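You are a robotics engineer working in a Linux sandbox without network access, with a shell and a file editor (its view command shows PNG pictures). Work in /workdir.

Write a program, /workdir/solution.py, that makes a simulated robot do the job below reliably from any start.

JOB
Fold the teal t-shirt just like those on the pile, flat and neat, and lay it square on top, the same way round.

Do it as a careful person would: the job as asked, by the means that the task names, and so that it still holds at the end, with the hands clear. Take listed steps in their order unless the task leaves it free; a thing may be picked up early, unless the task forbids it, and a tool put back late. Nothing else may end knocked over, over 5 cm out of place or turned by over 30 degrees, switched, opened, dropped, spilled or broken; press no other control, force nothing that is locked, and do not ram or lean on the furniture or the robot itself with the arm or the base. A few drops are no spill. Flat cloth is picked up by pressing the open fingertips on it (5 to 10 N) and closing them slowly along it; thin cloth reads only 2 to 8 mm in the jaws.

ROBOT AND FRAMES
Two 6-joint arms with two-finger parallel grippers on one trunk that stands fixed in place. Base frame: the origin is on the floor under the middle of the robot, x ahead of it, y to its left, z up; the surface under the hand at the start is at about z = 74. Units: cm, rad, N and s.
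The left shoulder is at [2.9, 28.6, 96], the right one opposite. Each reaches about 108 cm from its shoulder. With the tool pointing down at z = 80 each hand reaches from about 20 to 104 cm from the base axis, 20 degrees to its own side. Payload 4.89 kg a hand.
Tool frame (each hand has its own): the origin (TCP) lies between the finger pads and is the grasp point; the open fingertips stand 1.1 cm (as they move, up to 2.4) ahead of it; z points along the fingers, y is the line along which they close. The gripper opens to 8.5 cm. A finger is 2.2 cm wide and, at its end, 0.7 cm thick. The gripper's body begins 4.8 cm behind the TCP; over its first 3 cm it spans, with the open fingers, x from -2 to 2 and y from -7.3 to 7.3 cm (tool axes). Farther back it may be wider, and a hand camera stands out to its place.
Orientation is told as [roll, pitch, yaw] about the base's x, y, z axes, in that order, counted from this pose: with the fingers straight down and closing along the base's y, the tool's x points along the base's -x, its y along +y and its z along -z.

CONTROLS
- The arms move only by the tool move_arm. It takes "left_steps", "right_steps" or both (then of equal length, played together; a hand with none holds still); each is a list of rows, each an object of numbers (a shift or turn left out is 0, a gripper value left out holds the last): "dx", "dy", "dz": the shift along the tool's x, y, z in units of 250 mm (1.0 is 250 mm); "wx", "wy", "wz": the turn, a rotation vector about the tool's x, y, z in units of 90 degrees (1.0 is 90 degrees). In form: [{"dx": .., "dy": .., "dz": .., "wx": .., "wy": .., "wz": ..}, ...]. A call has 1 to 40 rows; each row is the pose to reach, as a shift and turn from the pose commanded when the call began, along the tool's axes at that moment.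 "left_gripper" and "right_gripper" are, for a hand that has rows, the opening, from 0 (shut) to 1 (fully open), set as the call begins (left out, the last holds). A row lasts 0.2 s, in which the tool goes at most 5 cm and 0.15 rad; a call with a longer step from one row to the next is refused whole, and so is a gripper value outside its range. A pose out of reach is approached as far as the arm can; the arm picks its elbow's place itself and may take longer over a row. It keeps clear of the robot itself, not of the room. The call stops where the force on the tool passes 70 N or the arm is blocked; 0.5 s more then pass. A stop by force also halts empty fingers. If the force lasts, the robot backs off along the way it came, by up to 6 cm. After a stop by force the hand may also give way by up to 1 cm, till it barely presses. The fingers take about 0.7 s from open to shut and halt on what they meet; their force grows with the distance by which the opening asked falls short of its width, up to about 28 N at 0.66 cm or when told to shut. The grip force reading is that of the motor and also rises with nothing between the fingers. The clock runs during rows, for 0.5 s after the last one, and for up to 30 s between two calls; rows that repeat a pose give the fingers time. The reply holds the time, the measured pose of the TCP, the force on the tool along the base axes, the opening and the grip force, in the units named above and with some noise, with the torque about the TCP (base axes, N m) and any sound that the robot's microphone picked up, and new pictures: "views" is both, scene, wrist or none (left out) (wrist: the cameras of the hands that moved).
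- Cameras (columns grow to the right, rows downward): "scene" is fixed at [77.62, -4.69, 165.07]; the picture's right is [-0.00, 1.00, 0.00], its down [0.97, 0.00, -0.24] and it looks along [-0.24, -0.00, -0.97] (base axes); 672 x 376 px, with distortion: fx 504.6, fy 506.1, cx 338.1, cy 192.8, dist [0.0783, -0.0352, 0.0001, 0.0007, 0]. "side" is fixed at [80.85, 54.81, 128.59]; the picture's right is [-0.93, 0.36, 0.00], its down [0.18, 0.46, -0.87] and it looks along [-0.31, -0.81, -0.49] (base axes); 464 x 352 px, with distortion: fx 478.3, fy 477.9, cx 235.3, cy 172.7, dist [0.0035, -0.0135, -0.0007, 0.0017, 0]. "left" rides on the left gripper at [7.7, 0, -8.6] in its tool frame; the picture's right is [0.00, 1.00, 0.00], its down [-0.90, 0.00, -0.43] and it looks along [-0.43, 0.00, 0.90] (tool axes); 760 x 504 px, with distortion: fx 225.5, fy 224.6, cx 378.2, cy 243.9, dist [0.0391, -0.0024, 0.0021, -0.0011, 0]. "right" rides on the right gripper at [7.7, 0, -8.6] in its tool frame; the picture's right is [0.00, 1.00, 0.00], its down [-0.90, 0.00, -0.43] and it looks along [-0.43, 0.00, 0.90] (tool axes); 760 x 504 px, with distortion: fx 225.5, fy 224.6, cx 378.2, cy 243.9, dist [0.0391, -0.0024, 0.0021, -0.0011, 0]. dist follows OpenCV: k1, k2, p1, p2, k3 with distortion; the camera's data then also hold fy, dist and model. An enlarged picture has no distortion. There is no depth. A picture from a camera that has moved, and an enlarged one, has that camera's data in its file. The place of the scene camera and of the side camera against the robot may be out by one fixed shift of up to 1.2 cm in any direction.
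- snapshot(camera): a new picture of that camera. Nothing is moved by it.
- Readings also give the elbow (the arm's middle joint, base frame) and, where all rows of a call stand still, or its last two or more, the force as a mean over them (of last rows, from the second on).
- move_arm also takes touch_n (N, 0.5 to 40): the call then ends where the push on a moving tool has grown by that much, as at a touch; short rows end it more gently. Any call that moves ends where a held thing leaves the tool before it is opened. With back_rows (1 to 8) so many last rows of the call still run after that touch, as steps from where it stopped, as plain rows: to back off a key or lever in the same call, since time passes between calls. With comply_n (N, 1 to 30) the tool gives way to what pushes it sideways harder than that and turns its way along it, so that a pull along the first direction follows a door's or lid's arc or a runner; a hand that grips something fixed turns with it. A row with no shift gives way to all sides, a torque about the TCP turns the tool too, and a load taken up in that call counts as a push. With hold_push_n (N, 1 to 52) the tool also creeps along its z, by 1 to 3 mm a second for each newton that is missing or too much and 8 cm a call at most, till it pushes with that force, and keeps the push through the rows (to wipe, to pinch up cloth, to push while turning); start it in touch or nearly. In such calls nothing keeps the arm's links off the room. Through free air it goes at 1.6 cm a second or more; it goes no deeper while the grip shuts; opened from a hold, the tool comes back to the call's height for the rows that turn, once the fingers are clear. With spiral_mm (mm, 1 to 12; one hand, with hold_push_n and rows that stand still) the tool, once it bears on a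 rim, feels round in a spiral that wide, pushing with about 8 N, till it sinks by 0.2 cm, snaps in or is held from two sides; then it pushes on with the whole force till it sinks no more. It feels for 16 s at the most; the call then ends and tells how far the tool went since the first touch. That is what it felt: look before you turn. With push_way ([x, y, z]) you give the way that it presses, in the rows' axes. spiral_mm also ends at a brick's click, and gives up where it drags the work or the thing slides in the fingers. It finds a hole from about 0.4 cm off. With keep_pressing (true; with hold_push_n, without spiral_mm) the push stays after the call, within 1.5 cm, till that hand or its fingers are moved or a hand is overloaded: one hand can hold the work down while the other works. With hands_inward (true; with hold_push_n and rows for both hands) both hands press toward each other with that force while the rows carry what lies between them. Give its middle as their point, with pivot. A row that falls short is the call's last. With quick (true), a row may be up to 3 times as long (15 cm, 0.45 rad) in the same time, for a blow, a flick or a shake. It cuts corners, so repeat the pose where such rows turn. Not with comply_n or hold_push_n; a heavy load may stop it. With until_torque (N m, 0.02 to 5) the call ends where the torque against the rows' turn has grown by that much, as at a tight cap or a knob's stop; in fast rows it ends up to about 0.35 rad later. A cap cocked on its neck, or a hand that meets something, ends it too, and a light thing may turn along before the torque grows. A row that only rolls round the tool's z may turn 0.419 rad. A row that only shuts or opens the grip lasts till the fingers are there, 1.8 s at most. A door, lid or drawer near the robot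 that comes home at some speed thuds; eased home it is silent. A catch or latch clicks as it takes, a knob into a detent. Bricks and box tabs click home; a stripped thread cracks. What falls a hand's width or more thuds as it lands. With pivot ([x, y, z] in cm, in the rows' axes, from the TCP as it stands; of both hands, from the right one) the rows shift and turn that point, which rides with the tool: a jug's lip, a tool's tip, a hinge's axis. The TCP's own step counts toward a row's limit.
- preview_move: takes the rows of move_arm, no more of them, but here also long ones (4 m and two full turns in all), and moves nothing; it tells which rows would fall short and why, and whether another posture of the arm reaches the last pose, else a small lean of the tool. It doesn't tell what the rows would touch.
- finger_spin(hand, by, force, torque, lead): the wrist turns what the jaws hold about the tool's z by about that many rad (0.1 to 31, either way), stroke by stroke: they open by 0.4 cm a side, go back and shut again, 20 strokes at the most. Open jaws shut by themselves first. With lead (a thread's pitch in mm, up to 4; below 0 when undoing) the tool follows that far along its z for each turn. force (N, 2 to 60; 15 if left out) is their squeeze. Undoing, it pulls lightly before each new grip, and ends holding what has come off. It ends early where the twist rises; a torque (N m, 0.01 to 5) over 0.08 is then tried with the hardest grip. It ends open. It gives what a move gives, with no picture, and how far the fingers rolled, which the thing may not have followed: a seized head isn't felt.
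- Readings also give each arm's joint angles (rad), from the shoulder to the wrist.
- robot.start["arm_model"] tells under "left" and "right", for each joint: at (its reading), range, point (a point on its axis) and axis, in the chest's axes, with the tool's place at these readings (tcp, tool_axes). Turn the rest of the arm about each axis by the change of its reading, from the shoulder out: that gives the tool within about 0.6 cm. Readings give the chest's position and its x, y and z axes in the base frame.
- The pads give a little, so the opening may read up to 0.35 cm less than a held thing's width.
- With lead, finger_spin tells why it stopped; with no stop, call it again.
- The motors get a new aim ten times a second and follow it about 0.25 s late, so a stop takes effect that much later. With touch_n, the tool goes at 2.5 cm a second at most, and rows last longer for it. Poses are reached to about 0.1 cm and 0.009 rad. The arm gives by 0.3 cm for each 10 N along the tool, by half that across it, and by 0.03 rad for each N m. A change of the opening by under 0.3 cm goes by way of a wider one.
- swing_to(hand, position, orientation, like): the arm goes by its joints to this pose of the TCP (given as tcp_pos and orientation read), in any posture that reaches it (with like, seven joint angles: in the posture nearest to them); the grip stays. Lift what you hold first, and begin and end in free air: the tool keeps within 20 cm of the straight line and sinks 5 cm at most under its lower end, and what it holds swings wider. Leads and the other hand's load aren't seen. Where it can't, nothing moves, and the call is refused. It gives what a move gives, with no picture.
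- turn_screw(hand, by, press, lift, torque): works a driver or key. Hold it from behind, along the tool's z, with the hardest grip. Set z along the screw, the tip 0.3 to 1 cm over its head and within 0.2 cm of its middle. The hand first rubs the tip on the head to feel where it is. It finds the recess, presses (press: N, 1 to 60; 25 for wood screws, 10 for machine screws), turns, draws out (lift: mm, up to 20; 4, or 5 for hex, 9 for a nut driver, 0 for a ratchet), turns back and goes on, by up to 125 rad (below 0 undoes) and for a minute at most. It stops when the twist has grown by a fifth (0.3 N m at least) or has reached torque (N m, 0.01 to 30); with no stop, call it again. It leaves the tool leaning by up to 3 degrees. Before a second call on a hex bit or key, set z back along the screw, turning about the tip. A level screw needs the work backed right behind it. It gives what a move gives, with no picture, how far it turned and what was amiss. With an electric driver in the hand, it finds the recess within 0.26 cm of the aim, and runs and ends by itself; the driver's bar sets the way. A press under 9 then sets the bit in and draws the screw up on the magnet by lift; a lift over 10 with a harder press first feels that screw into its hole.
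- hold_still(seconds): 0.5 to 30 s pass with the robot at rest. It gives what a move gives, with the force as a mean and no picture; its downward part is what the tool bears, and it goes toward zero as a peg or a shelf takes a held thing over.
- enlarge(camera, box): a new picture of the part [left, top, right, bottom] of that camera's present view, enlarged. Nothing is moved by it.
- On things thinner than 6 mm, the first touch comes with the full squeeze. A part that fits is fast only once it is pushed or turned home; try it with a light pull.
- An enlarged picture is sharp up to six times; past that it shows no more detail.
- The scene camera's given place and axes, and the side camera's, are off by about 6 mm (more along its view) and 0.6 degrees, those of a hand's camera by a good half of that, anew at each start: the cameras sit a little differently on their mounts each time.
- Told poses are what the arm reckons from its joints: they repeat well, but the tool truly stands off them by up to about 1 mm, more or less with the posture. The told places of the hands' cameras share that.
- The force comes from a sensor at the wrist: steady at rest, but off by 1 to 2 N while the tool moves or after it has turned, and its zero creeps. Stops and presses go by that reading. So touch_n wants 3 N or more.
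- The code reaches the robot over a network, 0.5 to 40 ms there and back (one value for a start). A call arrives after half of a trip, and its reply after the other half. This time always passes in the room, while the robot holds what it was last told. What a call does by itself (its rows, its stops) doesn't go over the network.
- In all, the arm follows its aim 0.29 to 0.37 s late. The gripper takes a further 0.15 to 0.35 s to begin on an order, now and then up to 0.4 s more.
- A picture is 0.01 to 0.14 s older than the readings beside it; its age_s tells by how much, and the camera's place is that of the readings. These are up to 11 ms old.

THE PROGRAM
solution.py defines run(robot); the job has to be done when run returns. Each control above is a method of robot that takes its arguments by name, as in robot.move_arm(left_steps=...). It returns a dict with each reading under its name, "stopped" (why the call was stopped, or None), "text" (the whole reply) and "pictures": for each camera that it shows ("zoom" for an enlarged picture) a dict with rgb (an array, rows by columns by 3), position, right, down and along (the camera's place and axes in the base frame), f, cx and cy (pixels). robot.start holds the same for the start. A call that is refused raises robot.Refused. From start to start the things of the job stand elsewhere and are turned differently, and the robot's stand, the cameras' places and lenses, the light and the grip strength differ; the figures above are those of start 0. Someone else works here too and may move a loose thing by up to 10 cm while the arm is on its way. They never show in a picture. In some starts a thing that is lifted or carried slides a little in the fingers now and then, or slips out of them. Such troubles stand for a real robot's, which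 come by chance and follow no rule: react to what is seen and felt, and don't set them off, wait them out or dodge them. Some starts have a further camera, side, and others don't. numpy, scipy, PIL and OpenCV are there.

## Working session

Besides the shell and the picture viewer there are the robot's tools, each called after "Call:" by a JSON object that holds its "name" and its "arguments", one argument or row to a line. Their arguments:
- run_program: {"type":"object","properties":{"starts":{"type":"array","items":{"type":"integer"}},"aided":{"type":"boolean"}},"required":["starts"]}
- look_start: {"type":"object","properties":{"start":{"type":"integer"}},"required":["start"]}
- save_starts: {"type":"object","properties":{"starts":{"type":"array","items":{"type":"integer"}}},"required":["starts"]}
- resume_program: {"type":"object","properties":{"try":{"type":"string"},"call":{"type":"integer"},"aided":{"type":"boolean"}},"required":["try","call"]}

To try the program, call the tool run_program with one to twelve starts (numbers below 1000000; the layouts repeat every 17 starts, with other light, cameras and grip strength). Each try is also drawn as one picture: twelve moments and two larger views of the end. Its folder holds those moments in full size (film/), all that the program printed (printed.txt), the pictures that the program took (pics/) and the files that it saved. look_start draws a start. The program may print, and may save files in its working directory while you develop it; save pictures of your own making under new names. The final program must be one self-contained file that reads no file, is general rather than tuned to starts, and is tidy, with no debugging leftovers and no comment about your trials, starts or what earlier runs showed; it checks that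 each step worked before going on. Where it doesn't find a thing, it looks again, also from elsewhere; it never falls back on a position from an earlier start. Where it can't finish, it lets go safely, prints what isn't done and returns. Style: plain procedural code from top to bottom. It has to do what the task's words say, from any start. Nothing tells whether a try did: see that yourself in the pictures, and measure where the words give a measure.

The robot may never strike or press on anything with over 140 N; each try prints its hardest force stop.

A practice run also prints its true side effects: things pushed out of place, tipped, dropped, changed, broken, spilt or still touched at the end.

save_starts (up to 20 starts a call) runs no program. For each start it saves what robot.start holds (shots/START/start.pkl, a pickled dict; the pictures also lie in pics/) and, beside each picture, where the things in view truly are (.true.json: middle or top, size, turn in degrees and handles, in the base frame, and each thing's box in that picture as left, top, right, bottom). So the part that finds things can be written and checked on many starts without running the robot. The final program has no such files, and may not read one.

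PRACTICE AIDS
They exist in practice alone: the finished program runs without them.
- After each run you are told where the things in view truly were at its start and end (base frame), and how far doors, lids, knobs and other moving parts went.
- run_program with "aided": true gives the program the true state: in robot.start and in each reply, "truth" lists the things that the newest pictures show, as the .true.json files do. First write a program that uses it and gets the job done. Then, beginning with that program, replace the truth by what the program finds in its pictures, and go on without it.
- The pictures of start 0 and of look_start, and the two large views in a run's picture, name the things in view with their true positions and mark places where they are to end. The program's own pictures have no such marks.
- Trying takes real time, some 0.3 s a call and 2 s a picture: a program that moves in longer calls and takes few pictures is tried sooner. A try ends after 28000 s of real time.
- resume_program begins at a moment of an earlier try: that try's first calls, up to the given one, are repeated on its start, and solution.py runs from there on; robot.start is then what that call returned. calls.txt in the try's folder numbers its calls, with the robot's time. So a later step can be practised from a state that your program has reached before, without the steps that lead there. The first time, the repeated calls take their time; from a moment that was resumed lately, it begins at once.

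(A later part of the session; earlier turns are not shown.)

```bash
cd /workdir; cat runs/021_start12/log.txt | cut -c1-260; cat story.py tmp/zz.py tmp/ends.py
```

```text
variant 12 {'tol': 6, 'limit': 115, 'film': 1, 'away': 1, 'pulls': 1, 'drag': 1}
variant 12 {'tol': 6, 'limit': 115, 'film': 1, 'away': 1, 'pulls': 1, 'drag': 1}
t=1.8  ('l', [51.26, 15.0, 116.27], [-0.3, 0.2, 0.0], 3.52, 0.0) ('r', [51.29, -15.01, 116.29], [0.2, -1.2, -0.1], 3.52, 0.1)
LOOK 1.8 [[[69.3, 0.8, 76.2], [[74.4, 1.5, 74.5], [72.6, 0.6, 74.2], [65.5, 6.5, 74.1], [77.7, -7.0, 74.1]], [64.5, -3.6, 74.2], 81.0, [[61.2, 6.7, 75.0], [68.6, -10.6, 76.0], [79.8, -6.4, 75.5], [77.5, 8.5, 74.2]]]] []
t=3.9  ('l', [72.41, 34.47, 107.45], [-0.3, 0.0, 0.2], 3.52, 0.0)
LOOK 3.9 [[[69.3, 0.8, 76.2], [[74.4, 1.5, 74.5], [72.6, 0.6, 74.2], [65.5, 6.5, 74.1], [77.7, -7.0, 74.1]], [64.5, -3.6, 74.2], 81.0, [[61.2, 6.7, 75.0], [68.6, -10.6, 76.0], [79.8, -6.4, 75.5], [77.5, 8.5, 74.2]]]] [([70.5, 28.4, 77.1], -73.0), ([71.5, 29.5,
t=5.5  ('l', [72.44, 20.48, 107.38], [0.3, -0.2, -0.1], 3.52, 0.2)
LOOK 5.5 [[[69.3, 0.8, 76.2], [[74.4, 1.5, 74.5], [72.6, 0.6, 74.2], [65.5, 6.5, 74.1], [77.7, -7.0, 74.1]], [64.5, -3.6, 74.2], 81.0, [[61.2, 6.7, 75.0], [68.6, -10.6, 76.0], [79.8, -6.4, 75.5], [77.5, 8.5, 74.2]]]] [([70.5, 28.4, 77.1], -73.0), ([71.5, 29.5,
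PILE [70.41, 28.33] -72.68 18.45 22.19 3.68 [-0.09, -4.73]
t=7.7  ('l', [51.24, 15.01, 116.27], [0.0, 0.3, -0.1], 3.52, 0.0) ('r', [51.29, -15.0, 116.3], [0.5, -0.9, 0.0], 3.52, 0.1)
LOOK 7.7 [[[69.3, 0.8, 76.2], [[74.4, 1.5, 74.5], [72.6, 0.6, 74.2], [65.5, 6.5, 74.1], [77.7, -7.0, 74.1]], [64.5, -3.6, 74.2], 81.0, [[61.2, 6.7, 75.0], [68.6, -10.6, 76.0], [79.8, -6.4, 75.5], [77.5, 8.5, 74.2]]]] []
hem 7.86 [68.15, -6.21] [0.29, 0.96] 287.34
t=10.2  ('l', [77.17, -0.51, 104.26], [-0.5, 0.4, 0.1], 3.52, 0.0) ('r', [44.97, -36.03, 104.45], [0.1, 0.0, 0.5], 3.52, 0.1)
LOOK 10.2 [[[69.3, 0.8, 76.2], [[74.4, 1.5, 74.5], [72.6, 0.6, 74.2], [65.5, 6.5, 74.1], [77.7, -7.0, 74.1]], [64.5, -3.6, 74.2], 81.0, [[61.2, 6.7, 75.0], [68.6, -10.6, 76.0], [79.8, -6.4, 75.5], [77.5, 8.5, 74.2]]]] [([70.5, 28.4, 77.1], -73.0), ([71.5, 29.5
end [9.14, -6.86] [-0.71, 0.71]
PINCH ('left', [78.3, -4.8], -0.79)
t=13.2  ('l', [78.3, -4.77, 76.47], [-1.5, -0.6, 5.8], 5.24, 0.6)
t=18.9  ('l', [78.31, -4.86, 76.78], [-1.3, -1.6, 11.8], 0.72, 7.9)
t=26.2  ('l', [38.94, 23.98, 79.95], [0.5, 0.6, -0.6], 0.68, 7.0)
t=28.0  ('r', [45.99, -14.0, 108.35], [-0.1, -0.7, -0.4], 3.52, 0.1)
LOOK 28.0 [[[39.0, 3.2, 75.6], [[32.5, -1.3, 76.8], [46.4, -16.8, 74.2], [34.2, -16.5, 75.0], [40.0, 24.8, 77.3]], [37.6, 0.6, 75.4], 79.8, [[35.7, 22.0, 77.4], [32.0, -16.2, 75.0], [47.6, -15.4, 74.7], [40.2, 25.4, 78.0]]]] [([70.5, 28.4, 77.1], -73.0), ([71.
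tail 41.33
PINCH ('right', [33.6, -15.5], -0.14)
t=30.9  ('r', [33.62, -15.46, 76.41], [-1.1, -0.6, 6.7], 4.04, 0.3)
t=32.5  ('r', [33.73, -15.32, 76.6], [0.3, 1.5, 10.7], 0.32, 27.0)
t=35.4  ('l', [42.01, 12.92, 114.44], [0.7, 1.3, -1.3], 0.68, 6.8) ('r', [42.02, -24.86, 114.42], [-0.6, 0.1, -0.2], 0.29, 26.4)
t=37.7 stopped in row 1 (left hand): the force on the tool changed by as much ('l', [41.97, 16.03, 114.31], [-0.5, -2.7, -0.3], 0.68, 7.1) ('r', [42.0, -28.01, 114.36], [0.9, 1.7, -0.5], 0.32, 27.0)
t=41.0  ('l', [60.06, 15.49, 82.53], [-0.4, -1.9, -0.3], 0.68, 7.3) ('r', [59.93, -27.44, 82.45], [0.5, 1.0, -0.2], 0.32, 27.2)
t=42.3  ('r', [60.06, -27.46, 82.42], [0.1, -0.2, -0.1], 3.52, 0.1)
t=45.0  ('r', [51.96, -6.03, 116.46], [0.6, -0.4, 0.3], 3.52, 0.1)
LOOK 45.0 [[[54.0, -1.7, 75.4], [[36.6, 16.6, 74.2], [34.2, -15.2, 74.7], [57.4, -26.0, 75.0], [60.9, 16.3, 79.8]], [63.3, -7.1, 74.9], 82.4, [[36.6, 16.6, 74.2], [34.2, -15.2, 74.7], [59.2, -24.6, 75.1], [61.1, 17.0, 80.6]]]] [([70.5, 28.4, 77.1], -73.0), ([7
hem 1.14 [35.38, 0.59] [1.0, -0.06] 1023.62
t=46.6  ('l', [60.06, 15.51, 82.52], [-0.4, -0.6, -0.2], 3.48, 0.1) ('r', [51.94, -6.03, 116.48], [0.4, -0.4, 0.1], 3.52, 0.0)
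t=49.5  ('l', [52.04, 15.06, 116.54], [-0.7, -2.0, 0.7], 3.48, 0.0) ('r', [52.0, -15.01, 116.44], [0.5, -0.4, -0.2], 3.52, 0.0)
LOOK 49.5 [[[54.1, -1.6, 74.8], [[36.6, 16.6, 74.2], [34.2, -15.2, 74.7], [57.4, -25.9, 75.0], [59.8, 17.3, 74.1]], [63.3, -7.0, 74.9], 77.5, [[36.6, 16.6, 74.2], [34.2, -15.2, 74.7], [61.5, -22.0, 74.7], [61.1, 19.1, 74.8]]]] []
hem 1.1 [35.13, 0.72] [1.0, -0.06] 1026.97
flat 33.55 [-0.28, 2.44] [17.0] [15.75, 15.77, 15.78, 15.79, 15.81, 7.86, 3.55] [16.08, 16.1, 16.14, 16.31, 16.2, 20.74, 19.1] 1026.97 23.56
PINCH ('left', [37.5, 14.5], -1.63) ('right', [35.5, -13.5], 1.51)
t=53.8  ('l', [37.66, 14.45, 76.46], [-2.3, -3.6, 8.6], 3.48, 0.9) ('r', [35.46, -13.51, 76.5], [-1.4, -0.2, 5.8], 3.52, 0.5)
t=55.3  ('l', [37.66, 14.38, 76.6], [-1.3, -3.9, 12.2], 0.29, 26.2) ('r', [35.6, -13.44, 76.6], [1.0, 0.0, 8.0], 0.32, 26.2)
t=58.6  ('l', [40.04, 7.11, 120.51], [-1.7, -3.8, 1.6], 0.29, 26.8) ('r', [40.0, -19.08, 120.47], [-1.3, 0.3, -1.2], 0.32, 27.0)
t=60.5 stopped in row 1 (left hand): the force on the tool changed by as much ('l', [40.0, 9.14, 120.45], [0.3, -2.7, -0.3], 0.29, 27.3) ('r', [39.98, -21.17, 120.47], [0.4, 2.1, 0.3], 0.32, 26.9)
t=65.0  ('l', [71.13, 8.69, 76.9], [-0.5, -0.7, -0.1], 0.29, 26.5) ('r', [71.24, -20.86, 76.94], [-1.3, 1.8, 0.3], 0.29, 26.6)
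t=66.5  ('l', [71.14, 8.71, 76.95], [-0.1, 0.5, 2.0], 3.48, 0.1) ('r', [71.22, -20.89, 76.99], [-0.8, -0.3, 2.4], 3.52, 0.1)
t=70.4  ('l', [51.98, 15.03, 116.43], [0.9, 1.7, -1.0], 3.48, 0.1) ('r', [51.99, -15.05, 116.44], [1.6, -0.1, 0.7], 3.48, 0.0)
LOOK 70.4 [[[50.1, -5.8, 74.4], [[72.1, 9.4, 75.6], [72.2, -21.1, 74.9], [36.6, -23.8, 75.8], [38.3, 17.2, 74.1]], [31.9, -6.8, 74.2], 76.5, [[38.3, 17.2, 74.1], [37.7, -27.0, 74.9], [72.8, -21.2, 74.2], [72.7, 9.4, 74.6]]]] []
hem 0.57 [72.94, -6.6] [-1.0, 0.02] 1361.25
flat 41.74 [0.02, 0.01] [0.1] [16.06, 15.48, 15.65, 15.82, 16.0, 19.56, 17.26] [15.61, 15.44, 15.38, 15.42, 15.28, 17.93, 16.21] 1361.25 0.0
sleeves [21.62, 33.99] [-20.4, 33.97]
PINCH ('left', [39.8, 16.2], -0.04) ('right', [38.2, -25.8], -0.04)
t=73.8  ('l', [39.69, 16.33, 76.48], [-0.7, 2.2, 6.6], 3.52, 0.4) ('r', [38.37, -25.92, 76.6], [-0.6, 0.6, 13.2], 3.6, 2.2)
t=76.5  ('l', [39.66, 16.32, 76.67], [1.7, 0.8, 0.5], 0.32, 27.0) ('r', [38.38, -26.01, 76.73], [0.9, -0.6, 31.8], 0.24, 27.4)
t=77.4  ('l', [39.72, 16.37, 77.64], [1.1, 1.6, -1.6], 0.32, 26.8) ('r', [38.29, -25.98, 77.56], [1.7, -0.6, 0.7], 0.24, 27.2)
t=79.6 stopped in row 1 (right hand): the force on the tool changed by as muc ('l', [39.82, 18.52, 77.69], [-0.8, -3.0, 0.6], 0.36, 27.1) ('r', [38.29, -29.03, 77.62], [-0.2, 2.3, 0.6], 0.24, 26.8)
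t=81.2  ('l', [39.82, 18.52, 77.69], [-0.3, -0.1, 0.3], 3.55, 0.0) ('r', [38.2, -29.0, 77.64], [0.0, 0.1, 0.4], 3.52, 0.1)
t=84.2  ('l', [51.87, 15.1, 116.36], [0.0, 0.3, -0.1], 3.55, 0.0) ('r', [51.91, -14.77, 116.3], [-0.7, -0.4, 0.4], 3.52, 0.1)
LOOK 84.2 [[[48.8, -4.4, 74.5], [[70.6, 9.9, 75.5], [69.4, -20.8, 74.9], [35.0, -25.3, 75.0], [38.3, 19.7, 74.7]], [31.0, -4.4, 74.2], 76.8, [[35.0, -25.3, 75.0], [70.0, -21.0, 74.2], [71.2, 9.5, 74.6], [38.3, 19.7, 74.7]]]] []
hem 0.59 [70.75, -5.85] [-1.0, 0.05] 1312.41
flat 40.48 [0.0, 0.06] [0.81] [15.76, 15.59, 15.96, 16.14, 16.24, 18.06, 13.18] [16.03, 15.82, 15.68, 15.46, 15.38, 16.89, 14.1] 1312.41 0.0
PINCH ('left', [70.5, 8.2], -1.62) ('right', [69.0, -19.7], 1.52)
t=88.4  ('l', [70.53, 8.3, 76.49], [-1.6, -1.7, 6.4], 3.55, 0.6) ('r', [69.03, -19.61, 76.47], [-2.1, -0.4, 8.3], 3.6, 1.0)
t=90.2  ('l', [70.56, 8.27, 76.61], [-2.2, -2.4, 8.4], 0.32, 26.4) ('r', [68.95, -19.57, 76.58], [-3.0, 0.5, 11.3], 0.32, 26.8)
t=91.5  ('l', [74.94, 8.12, 77.32], [-1.3, -2.3, 1.8], 0.32, 26.5) ('r', [73.37, -19.82, 77.08], [-2.0, 0.7, 0.0], 0.32, 26.9)
t=92.8  ('l', [74.94, 8.12, 77.31], [-0.9, -2.1, 1.8], 3.52, 0.1) ('r', [73.37, -19.82, 77.07], [-1.8, 0.9, 0.1], 3.52, 0.0)
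t=96.5  ('l', [51.83, 15.07, 116.45], [-0.1, 0.1, 0.2], 3.52, 0.0) ('r', [51.98, -14.78, 116.3], [-0.5, 0.2, 0.3], 3.52, 0.1)
LOOK 96.5 [[[53.5, -4.7, 74.3], [[76.4, 9.7, 75.7], [74.6, -21.0, 75.1], [39.2, -24.8, 75.5], [43.1, 19.5, 74.6]], [33.8, -4.4, 74.2], 76.8, [[39.8, -25.8, 75.3], [74.9, -21.0, 74.2], [76.4, 9.7, 75.7], [43.1, 19.5, 74.6]]]] []
hem 0.64 [76.0, -6.47] [-1.0, 0.05] 1394.34
flat 43.0 [-0.01, 0.52] [0.28] [16.13, 16.08, 16.22, 16.27, 16.3, 15.06, 12.23] [15.69, 15.44, 15.39, 15.29, 15.14, 15.04, 12.8] 1394.34 0.0
PINCH ('left', [44.0, 18.5], -0.04) ('right', [75.0, 8.8], -0.04)
t=100.3  ('l', [44.02, 18.49, 76.51], [-2.0, -0.4, 10.5], 3.08, 0.7) ('r', [74.83, 8.91, 76.58], [-1.9, -0.6, 9.6], 3.04, 0.6)
t=102.5  ('l', [44.0, 17.06, 76.59], [-2.2, 3.5, 17.8], 0.4, 6.8) ('r', [74.85, 7.56, 76.63], [0.1, 2.8, 9.9], 0.29, 26.7)
t=106.4  ('l', [42.99, -9.61, 77.92], [-0.2, -1.5, 1.5], 0.4, 6.2) ('r', [74.41, -3.02, 77.04], [-0.4, 0.7, 0.8], 0.24, 26.9)
t=107.9  ('l', [42.98, -9.6, 77.91], [-0.3, -1.4, 1.3], 3.0, 0.0) ('r', [74.42, -3.01, 77.13], [-0.9, -0.2, 3.1], 3.08, 0.1)
t=111.0  ('l', [51.79, 15.11, 116.42], [-0.4, 0.2, 0.1], 3.48, 0.0) ('r', [51.96, -14.8, 116.33], [0.1, 0.4, 0.4], 3.48, 0.0)
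LOOK 111.0 [[[53.6, -7.8, 74.5], [[75.4, -3.5, 76.9], [74.4, -21.2, 75.1], [39.2, -24.8, 75.5], [42.9, -9.8, 75.8]], [33.9, -4.4, 74.2], 77.0, [[35.5, 3.3, 74.5], [40.5, -26.6, 74.9], [74.9, -21.3, 74.2], [77.4, 2.3, 74.5]]]] []
follow [0.08, -0.22, -0.15] 0.09
side [8.52, 8.72, 8.9, 9.04, 9.02, 9.14, 9.27, 9.26, 9.38, 9.31, 9.22, 9.12, 8.8, 8.92, 8.87, 8.78, 8.7, 8.61]
PINCH ('right', [40.8, -25.2], -0.04) ('left', [73.8, -21.0], -0.04)
t=115.2  ('r', [40.71, -25.12, 76.63], [-3.1, 1.8, 14.4], 3.12, 1.5) ('l', [73.19, -20.92, 76.74], [-0.2, 0.1, 4.2], 3.0, 0.1)
t=117.0  ('r', [40.79, -23.7, 76.84], [0.7, 0.0, 5.9], 0.36, 26.6) ('l', [73.19, -19.47, 76.76], [-0.9, -0.8, 5.8], 0.24, 26.6)
t=121.0  ('r', [41.6, -2.35, 77.87], [0.5, -0.9, 1.7], 0.32, 26.8) ('l', [74.36, -8.5, 77.25], [0.0, 1.3, -0.4], 0.24, 26.6)
t=122.5  ('r', [41.6, -2.36, 77.87], [0.5, -0.4, 1.4], 3.04, 0.1) ('l', [74.36, -8.51, 77.28], [0.0, 0.9, 0.4], 3.04, 0.0)
t=125.8  ('l', [51.81, 15.11, 116.42], [0.2, 0.1, -0.1], 3.52, 0.1) ('r', [51.96, -14.76, 116.39], [-0.5, 0.3, 0.4], 3.52, 0.0)
LOOK 125.8 [[[53.8, -5.2, 74.8], [[75.4, -3.2, 76.9], [75.1, -8.4, 75.9], [40.4, -2.7, 76.1], [43.0, -9.9, 75.3]], [33.9, -4.4, 74.2], 77.7, [[34.2, -12.4, 74.6], [76.0, -14.7, 75.2], [77.4, 2.6, 74.5], [35.5, 3.3, 74.5]]]] []
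follow [0.06, 0.34, 0.16] 0.09
side [9.02, 9.1, 9.17, 9.24, 9.32, 9.35, 9.21, 9.29, 9.3, 9.18, 9.24, 9.1, 9.11, 8.97, 9.02, 9.09, 9.17, 9.02]
PINCH ('left', [76.8, 0.6], -1.61) ('right', [75.6, -12.9], 1.53)
t=130.0  ('l', [76.88, 0.68, 76.68], [-0.9, -1.4, 8.9], 3.55, 0.9) ('r', [75.55, -12.72, 76.63], [-2.8, -0.9, 11.3], 3.6, 2.2)
t=131.8  ('l', [75.28, 0.78, 76.8], [1.3, -1.7, 9.6], 0.24, 27.1) ('r', [73.86, -12.6, 76.79], [-0.9, 1.5, 13.5], 0.32, 26.9)
t=137.2  ('l', [37.77, 2.06, 78.55], [-0.7, -2.9, 2.2], 0.24, 26.8) ('r', [37.92, -11.48, 78.49], [0.3, -0.3, 0.8], 0.32, 27.1)
t=138.7  ('l', [37.77, 2.06, 78.55], [-0.6, -2.9, 2.4], 3.04, 0.1) ('r', [37.92, -11.48, 78.49], [-0.3, -0.5, 0.7], 3.0, 0.0)
t=142.4  ('l', [51.89, 15.09, 116.41], [0.1, -0.3, -0.1], 3.52, 0.2) ('r', [51.96, -14.87, 116.33], [-0.3, 0.3, 0.2], 3.52, 0.1)
LOOK 142.4 [[[46.2, -4.9, 75.3], [[37.1, -1.3, 74.8], [37.6, -8.1, 75.0], [40.3, -2.6, 75.4], [42.9, -10.0, 75.1]], [33.9, -4.4, 74.2], 78.4, [[34.2, -12.5, 74.3], [55.5, -13.7, 76.0], [55.7, 4.4, 75.9], [36.0, 4.1, 74.7]]]] []
packet 23.35 [9.3, 9.19, 9.08, 8.97, 8.88, 8.77] [9.73, 9.46, 9.41, 9.25, 9.16, 9.29] 19.03
t=144.7  ('l', [73.22, 35.45, 107.5], [-0.1, -0.1, 0.0], 3.52, 0.1)
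LOOK 144.7 [[[46.2, -4.9, 75.3], [[37.1, -1.3, 74.8], [37.6, -8.1, 75.0], [40.3, -2.6, 75.4], [42.9, -10.0, 75.1]], [33.9, -4.4, 74.2], 78.4, [[34.2, -12.5, 74.3], [55.5, -13.7, 76.0], [55.7, 4.4, 75.9], [36.0, 4.1, 74.7]]]] [([70.5, 28.4, 77.1], -73.0), ([71.
t=146.2  ('l', [73.28, 21.4, 107.47], [0.1, 0.1, -0.1], 3.52, 0.0)
LOOK 146.2 [[[46.2, -4.9, 75.3], [[37.1, -1.3, 74.8], [37.6, -8.1, 75.0], [40.3, -2.6, 75.4], [42.9, -10.0, 75.1]], [33.9, -4.4, 74.2], 78.4, [[34.2, -12.5, 74.3], [55.5, -13.7, 76.0], [55.7, 4.4, 75.9], [36.0, 4.1, 74.7]]]] [([70.5, 28.4, 77.1], -73.0), ([71.
PILE [70.41, 28.32] -72.71 18.45 22.19 3.58 [-0.08, -4.69]
t=150.2  ('l', [64.34, 10.75, 98.47], [1.2, 2.4, -1.7], 3.52, 0.1) ('r', [64.37, -21.14, 98.35], [-1.2, 0.3, 0.4], 3.52, 0.0)
t=152.1  ('l', [59.34, 5.04, 86.83], [1.2, 0.4, -0.2], 4.44, 0.0) ('r', [58.57, -15.72, 86.7], [-2.3, 0.6, -0.6], 4.39, 0.0)
t=154.6  ('l', [53.88, 1.55, 77.81], [1.7, 0.6, -0.5], 4.44, 0.1) ('r', [53.25, -11.9, 77.66], [-1.9, 0.5, -0.4], 4.39, 0.1)
t=158.1  ('l', [54.84, 2.13, 76.86], [-0.3, -0.7, 4.7], 0.84, 26.4) ('r', [54.17, -12.53, 76.76], [-4.3, 2.5, 5.6], 0.79, 27.2)
t=161.4  ('l', [42.59, 3.32, 103.62], [1.2, -0.6, -2.4], 0.76, 26.4) ('r', [41.98, -12.78, 103.59], [-0.6, 2.7, -1.3], 0.72, 27.0)
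t=165.3  ('l', [76.13, 38.78, 100.46], [1.3, 3.2, -3.6], 0.76, 25.6) ('r', [80.89, 23.43, 100.2], [0.3, 1.4, 0.5], 0.68, 27.3)
t=168.9  ('l', [57.99, 33.06, 80.64], [4.4, 3.7, 3.5], 0.79, 26.7) ('r', [62.76, 17.56, 80.54], [4.2, 3.9, 8.5], 0.76, 27.0)
t=171.2  ('l', [58.03, 33.05, 80.75], [1.9, 5.3, -1.7], 2.48, 0.1) ('r', [62.85, 17.55, 80.71], [1.4, -1.4, 1.9], 2.52, 0.1)
t=172.9  ('l', [53.25, 33.7, 89.53], [0.8, 4.0, -2.7], 2.48, 0.2) ('r', [59.2, 14.36, 89.33], [-0.7, 0.0, -0.8], 2.52, 0.0)
t=176.6  ('r', [44.99, -35.83, 104.42], [-0.3, 0.0, 0.0], 3.52, 0.0)
t=180.1  ('l', [73.23, 28.43, 110.48], [-0.2, 0.1, 0.2], 3.48, 0.1)
LOOK 180.1 [[[67.9, 27.9, 79.3], [[74.1, 35.2, 79.1], [76.3, 25.2, 79.0], [71.8, 31.7, 79.7], [73.2, 24.9, 79.9]], [79.9, 32.1, 78.3], 81.4, [[56.2, 34.2, 79.0], [61.4, 16.1, 79.4], [82.2, 23.4, 78.9], [76.0, 40.1, 79.1]]]] [([70.3, 28.3, 77.1], -73.0), ([71.2
END 19.7 24.44 [0.32, -0.78] [0.66, -4.16]
import sys,glob,os
from vis import *
def merged(d,n,kw):
    fs=[f'{d}/pics/{n}_{h}.png' for h in ('left','right')]
    ps=[load(f) for f in fs if os.path.exists(f)]
    ps=[p for p in ps if p['position'][2]>105 and abs(p['position'][1])<20] or ps
    ims=[top(p,**kw) for p in ps]
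    if len(ims)==1: return ims[0]
    a,b=ims; da=a.astype(int).sum(2)<170
    a=a.copy(); a[da]=b[da]; return a
def looks(d):
    out=[]
    for n in sorted({os.path.basename(f)[:3] for f in glob.glob(d+'/pics/*_left.png')+glob.glob(d+'/pics/*_right.png')})[1:]:
        for h in ('left','right'):
            f=f'{d}/pics/{n}_{h}.png'
            if os.path.exists(f):
                p=load(f)
                if p['position'][2]>108 and abs(abs(p['position'][1])-15)<1.5 and p['position'][0]>33 and abs(p['right'][1])>0.99: out.append(n); break
    return out
if __name__=='__main__':
    run=sys.argv[1]; rows=[]; sc=float(sys.argv[3]) if len(sys.argv)>3 else 4
    sl=eval('slice('+sys.argv[4]+')') if len(sys.argv)>4 else slice(None)
    for s in sys.argv[2].split(','):
        d=f'runs/{run}_start{s}'; ims=[]
        for n in looks(d)[sl]:
            im=grid(merged(d,n,dict(x0=18,x1=80,y0=-31,y1=31,s=sc)),80,31,sc); cv2.putText(im,f'{s}:{n}',(20,30),0,0.6,(0,0,0),2); ims.append(im)
        rows.append(ims)
    m=max(map(len,rows)); k=max(1,int(1900/(62*sc))//m)
    sheet([r[i] if i<len(r) else rows[0][0]*0 for r in rows for i in range(m)],m*k,'tmp/a.png')
import glob,cv2,sys; sys.path.insert(0,'/workdir')
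from vis import *
ims=[]; n=int(sys.argv[3]) if len(sys.argv)>3 else 4
for s in sys.argv[2].split(','):
    fs=sorted(glob.glob(f'runs/{sys.argv[1]}_start{s}/pics/*zoom.png'))[-n:]
    r=[]
    for f in fs:
        im=cv2.imread(f)[:,:,::-1].copy(); h,w=im.shape[:2]; im=cv2.resize(im,(int(w*320/h),320),interpolation=cv2.INTER_AREA)
        c=np.zeros((320,400,3),np.uint8); w=im.shape[1]
        if w>400: c[:]=im[:,(w-400)//2:(w-400)//2+400]
        else: c[:,:w]=im
        cv2.putText(c,s+':'+f[-12:-9],(5,22),0,0.7,(255,0,0),2); r.append(c)
    ims+=[r[0]*0]*(n-len(r))+r
sheet(ims,n,'tmp/a.png')
import sys,glob,ast,numpy as np,re
def looks(d):
    out=[]
    for l in open(d+'/log.txt'):
        if l.startswith('LOOK'):
            t=l.split(' ',2); a=ast.literal_eval('['+t[2].replace('] [(','], [(').replace('] []','], []')+']'); out.append((float(t[1]),a[0][0] if a[0] else None,a[1]))
    return out
if __name__=='__main__':
  for d in sorted(glob.glob(f'runs/{sys.argv[1]}_*'),key=lambda s:int(s.split('start')[1])):
    L=looks(d); txt=open(d+'/log.txt').read()
    pk=re.findall(r'^packet (\S+) .* (\S+)$',txt,re.M)
    for t,s,p in L:
        if s and p and s[0][2]>78:
            (c,yaw)=max(p,key=lambda q:q[0][2]); u=np.array([np.cos(np.radians(yaw+90)),np.sin(np.radians(yaw+90))]); e=np.array([-u[1],u[0]])
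            F=lambda q:np.round([(np.array(q[:2])-c[:2])@u,(np.array(q[:2])-c[:2])@e],1).tolist()
            print(d[5:],t,'pk',pk[-1:],'neck',F(s[2]),s[2][2],'corners',[F(q) for q in s[4]],'hem',[F(q) for q in s[1][:2]],'top',s[3],'pile',c[:2],yaw)
```

```bash
cd /workdir; for d in runs/020_* runs/021_*; do s=${d##*start}; grep -m1 '^PILE' $d/log.txt | sed "s/^/$s /"; done | python3 -c "
import sys,re,numpy as np,fake2
for l in sys.stdin:
    v=[float(x) for x in re.findall(r'-?\d+\.?\d*',l)]; k=int(v[0]); p=fake2.PILES[k]
    print(k,np.round([v[1]-p[0],v[2]-p[1],v[3]-p[2]],2),v[4:])
"; grep -h -i -E "meet|short|reach" runs/021_start2/log.txt runs/021_start9/log.txt | cut -c1-330 | head -12; grep -l "left the tool" runs/*/log.txt
```

```text
0 [-0.28  0.25 -1.  ] [18.5, 22.24, 3.87, -0.23, -4.71]
1 [-0.58  0.05  0.01] [18.67, 22.42, 3.48, -0.16, -4.89]
10 [-0.25 -0.04  0.  ] [18.45, 22.01, 3.14, -0.08, -4.67]
13 [-0.67  0.2   0.71] [18.45, 22.26, 4.44, -0.12, -4.69]
14 [-0.45  0.55  0.  ] [18.5, 22.0, 3.63, -0.22, -4.66]
16 [-0.32  0.15  0.76] [18.38, 22.16, 3.35, -0.1, -4.73]
2 [-0.13 -0.3   0.68] [18.53, 22.24, 3.77, -0.05, -4.7]
3 [-0.33  0.16  0.07] [18.41, 22.22, 3.83, -0.23, -4.71]
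4 [-0.19 -0.5  -0.52] [18.47, 22.1, 4.11, -0.33, -4.66]
7 [ 0.29  0.11 -0.78] [18.55, 22.31, 3.04, -0.34, -4.71]
8 [-0.23  0.29 -0.07] [18.29, 21.96, 3.7, -0.23, -4.7]
9 [-0.22 -0.04 -0.78] [18.45, 22.2, 3.98, -0.34, -4.67]
0 [-0.28  0.25 -1.  ] [18.5, 22.24, 3.72, -0.22, -4.71]
1 [-0.58  0.05  0.16] [18.63, 22.42, 3.48, -0.16, -4.86]
10 [-0.22 -0.02  0.15] [18.48, 22.13, 3.05, -0.07, -4.69]
12 [-0.09 -0.07  0.32] [18.45, 22.19, 3.68, -0.09, -4.73]
13 [-0.67  0.24  0.51] [18.43, 22.25, 4.45, -0.18, -4.68]
16 [-0.29  0.19  0.77] [18.43, 22.23, 3.31, -0.09, -4.79]
2 [-0.13 -0.3   0.68] [18.53, 22.24, 3.77, -0.05, -4.7]
3 [-0.3   0.14 -0.2 ] [18.48, 22.27, 3.73, -0.29, -4.71]
4 [-0.16 -0.6   0.67] [18.51, 22.18, 4.02, -0.09, -4.73]
7 [ 0.24  0.11 -0.16] [18.44, 22.24, 3.22, -0.24, -4.71]
8 [-0.23  0.28 -0.16] [18.34, 21.96, 3.64, -0.21, -4.68]
9 [-0.26 -0.12 -0.33] [18.39, 22.18, 4.09, -0.24, -4.71]
t=168.2  left hand out of reach, approached as far as the arm can: row 2 (row 2: the arm would meet the robot's body; short by 0.5 cm and 0.017 rad) ('l', [45.24, 46.35, 81.1], [1.0, 2.3, 0.2], 2.48, 0.1) ('r', [49.12, 26.57, 80.79], [3.4, 2.2, -1.2], 2.48, 0.0)
t=174.4  left hand out of reach, approached as far as the arm can: row 1 (row 1: the arm would meet the robot's body; short by 2.5 cm and 0.0 rad) ('l', [44.95, 46.54, 81.4], [0.4, 2.3, 0.6], 3.48, 0.1)
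t=98.5  left hand out of reach, approached as far as the arm can: row 6 (row 6: the arm would meet the other arm; short by 4.4 cm and 0.052 rad) right hand out of reach, approached as far as the arm can: row 6 (row 6: the arm would meet the other arm; short by 3.1 cm and 0.052 rad) ('l', [44.78, -6.08, 94.21], [-1.0, 0.8, 0.5], 
t=99.2 stopped in row 1 (left hand): the arm was blocked (arm near the other  left hand out of reach, approached as far as the arm can: row 1 (row 1: the arm would meet the other arm; short by 2.6 cm and 0.035 rad) right hand out of reach, approached as far as the arm can: row 1 (row 1: the arm would meet the other arm; short by
t=99.8 stopped in row 1 (left hand): the arm was blocked (arm near the other  left hand out of reach, approached as far as the arm can: row 1 (row 1: the arm would meet the other arm; short by 3.5 cm and 0.052 rad) right hand out of reach, approached as far as the arm can: row 1 (row 1: the arm would meet the other arm; short by
runs/005_start5/log.txt
runs/008_start5/log.txt
```

```bash
cd /workdir; python3 tmp/ends.py 020; python3 tmp/ends.py 021; nproc; ls runs | sed 's/_start.*//' | uniq -c | tr '\n' ' '
```

```text
020_start0 198.9 pk [('21.55', '18.87')] neck [12.4, 4.0] 76.6 corners [[-11.5, 9.6], [-10.3, -7.9], [12.0, -8.9], [11.4, 10.8]] hem [[5.9, 6.8], [4.2, -5.2]] top 81.6 pile [74.2, 35.6] -89.0
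020_start3 163.7 pk [('22.35', '19.13')] neck [11.2, 1.4] 78.3 corners [[-11.7, -8.7], [10.9, -8.8], [8.8, 11.1], [-12.0, 8.7]] hem [[5.4, 5.8], [5.6, -4.3]] top 81.4 pile [72.0, 29.9] -121.0
020_start14 191.4 pk [('21.46', '19.37')] neck [9.6, -0.3] 78.3 corners [[-11.6, 9.2], [-11.9, -9.2], [8.4, -9.1], [8.6, 9.6]] hem [[7.0, 7.0], [6.3, -3.8]] top 81.2 pile [56.3, 49.5] -92.0
020_start16 178.2 pk [('21.99', '19.1')] neck [12.3, 0.6] 76.7 corners [[-9.1, 8.8], [-7.6, -9.5], [12.1, -8.2], [10.6, 10.3]] hem [[9.2, 5.6], [9.0, -3.6]] top 81.6 pile [64.6, 41.3] -67.0
020_start16 187.1 pk [('21.99', '19.1')] neck [12.1, 0.6] 76.6 corners [[-9.0, 8.6], [-7.4, -9.6], [12.2, -8.1], [10.6, 10.3]] hem [[9.3, 5.6], [9.1, -3.6]] top 81.6 pile [70.4, 44.6] -65.0
021_start0 152.9 pk [('22.01', '20.66')] neck [11.8, 0.0] 78.6 corners [[-11.4, 10.4], [-10.8, -9.1], [9.6, -9.6], [8.3, 11.2]] hem [[4.2, 4.5], [5.7, -5.6]] top 82.1 pile [73.6, 34.9] -91.0
021_start1 170.8 pk [('21.44', '20.04')] neck [9.5, 0.7] 78.3 corners [[-12.1, 9.3], [-12.0, -9.3], [8.0, -8.0], [6.4, 11.0]] hem [[4.5, 5.6], [3.9, -5.1]] top 81.9 pile [67.4, 38.7] -67.0
021_start1 182.1 pk [('21.44', '20.04')] neck [10.1, 0.6] 78.3 corners [[-11.5, 9.3], [-11.6, -9.2], [8.4, -8.2], [7.1, 10.9]] hem [[5.2, 5.4], [4.4, -5.3]] top 81.9 pile [77.4, 44.6] -57.0
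021_start2 174.4 pk [('22.68', '19.34')] neck [11.1, 1.1] 78.3 corners [[-12.3, 9.7], [-11.5, -8.5], [9.9, -9.8], [9.7, 9.8]] hem [[6.2, 7.0], [4.9, -4.2]] top 81.3 pile [61.8, 39.9] -78.0
021_start7 155.9 pk [('22.73', '19.46')] neck [11.4, 0.2] 78.3 corners [[-9.9, -9.1], [10.2, -9.5], [8.8, 11.8], [-9.3, 8.3]] hem [[8.7, 5.5], [6.7, -3.0]] top 81.6 pile [61.5, 40.7] -118.0
021_start8 187.3 pk [('22.41', '18.54')] neck [10.6, -0.6] 78.3 corners [[-9.3, 9.5], [-10.0, -9.0], [9.3, -10.0], [9.3, 10.1]] hem [[7.7, 1.3], [5.6, -5.4]] top 82.1 pile [62.0, 37.5] -73.0
021_start8 197.3 pk [('22.41', '18.54')] neck [8.4, -0.9] 78.3 corners [[-11.6, 9.3], [-12.5, -8.2], [7.0, -10.1], [7.5, 9.9]] hem [[5.8, 1.4], [3.7, -5.8]] top 82.1 pile [70.3, 41.9] -66.0
021_start10 169.1 pk [('22.6', '20.64')] neck [12.7, -1.1] 76.0 corners [[-6.7, 8.7], [-9.2, -10.4], [12.0, -8.8], [10.5, 11.5]] hem [[10.1, 0.6], [6.7, -6.6]] top 82.3 pile [62.8, 37.4] -61.0
021_start12 180.1 pk [('23.35', '19.03')] neck [10.3, 0.8] 78.3 corners [[-11.8, 9.8], [-12.1, -9.1], [9.9, -8.2], [8.9, 9.6]] hem [[5.7, 5.5], [4.8, -4.7]] top 81.4 pile [70.3, 28.3] -73.0
021_start16 186.4 pk [('22.11', '18.5')] neck [9.3, 0.4] 78.3 corners [[-10.9, 8.5], [-11.8, -8.6], [9.9, -7.4], [8.1, 9.3]] hem [[6.7, 3.8], [5.1, -3.2]] top 81.6 pile [63.6, 40.4] -65.0
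021_start16 196.9 pk [('22.11', '18.5')] neck [9.8, 0.5] 78.3 corners [[-10.2, 8.8], [-11.2, -8.9], [10.4, -7.3], [8.2, 9.4]] hem [[7.1, 3.8], [5.6, -3.2]] top 82.7 pile [70.0, 44.0] -62.0
2
      1 002       4 003       8 004      12 005      12 006       1 007       1 008       1 009       1 010       1 011       1 012       1 013       1 014       1 015       1 016       1 017       1 018       1 019      12 020      12 021 
```

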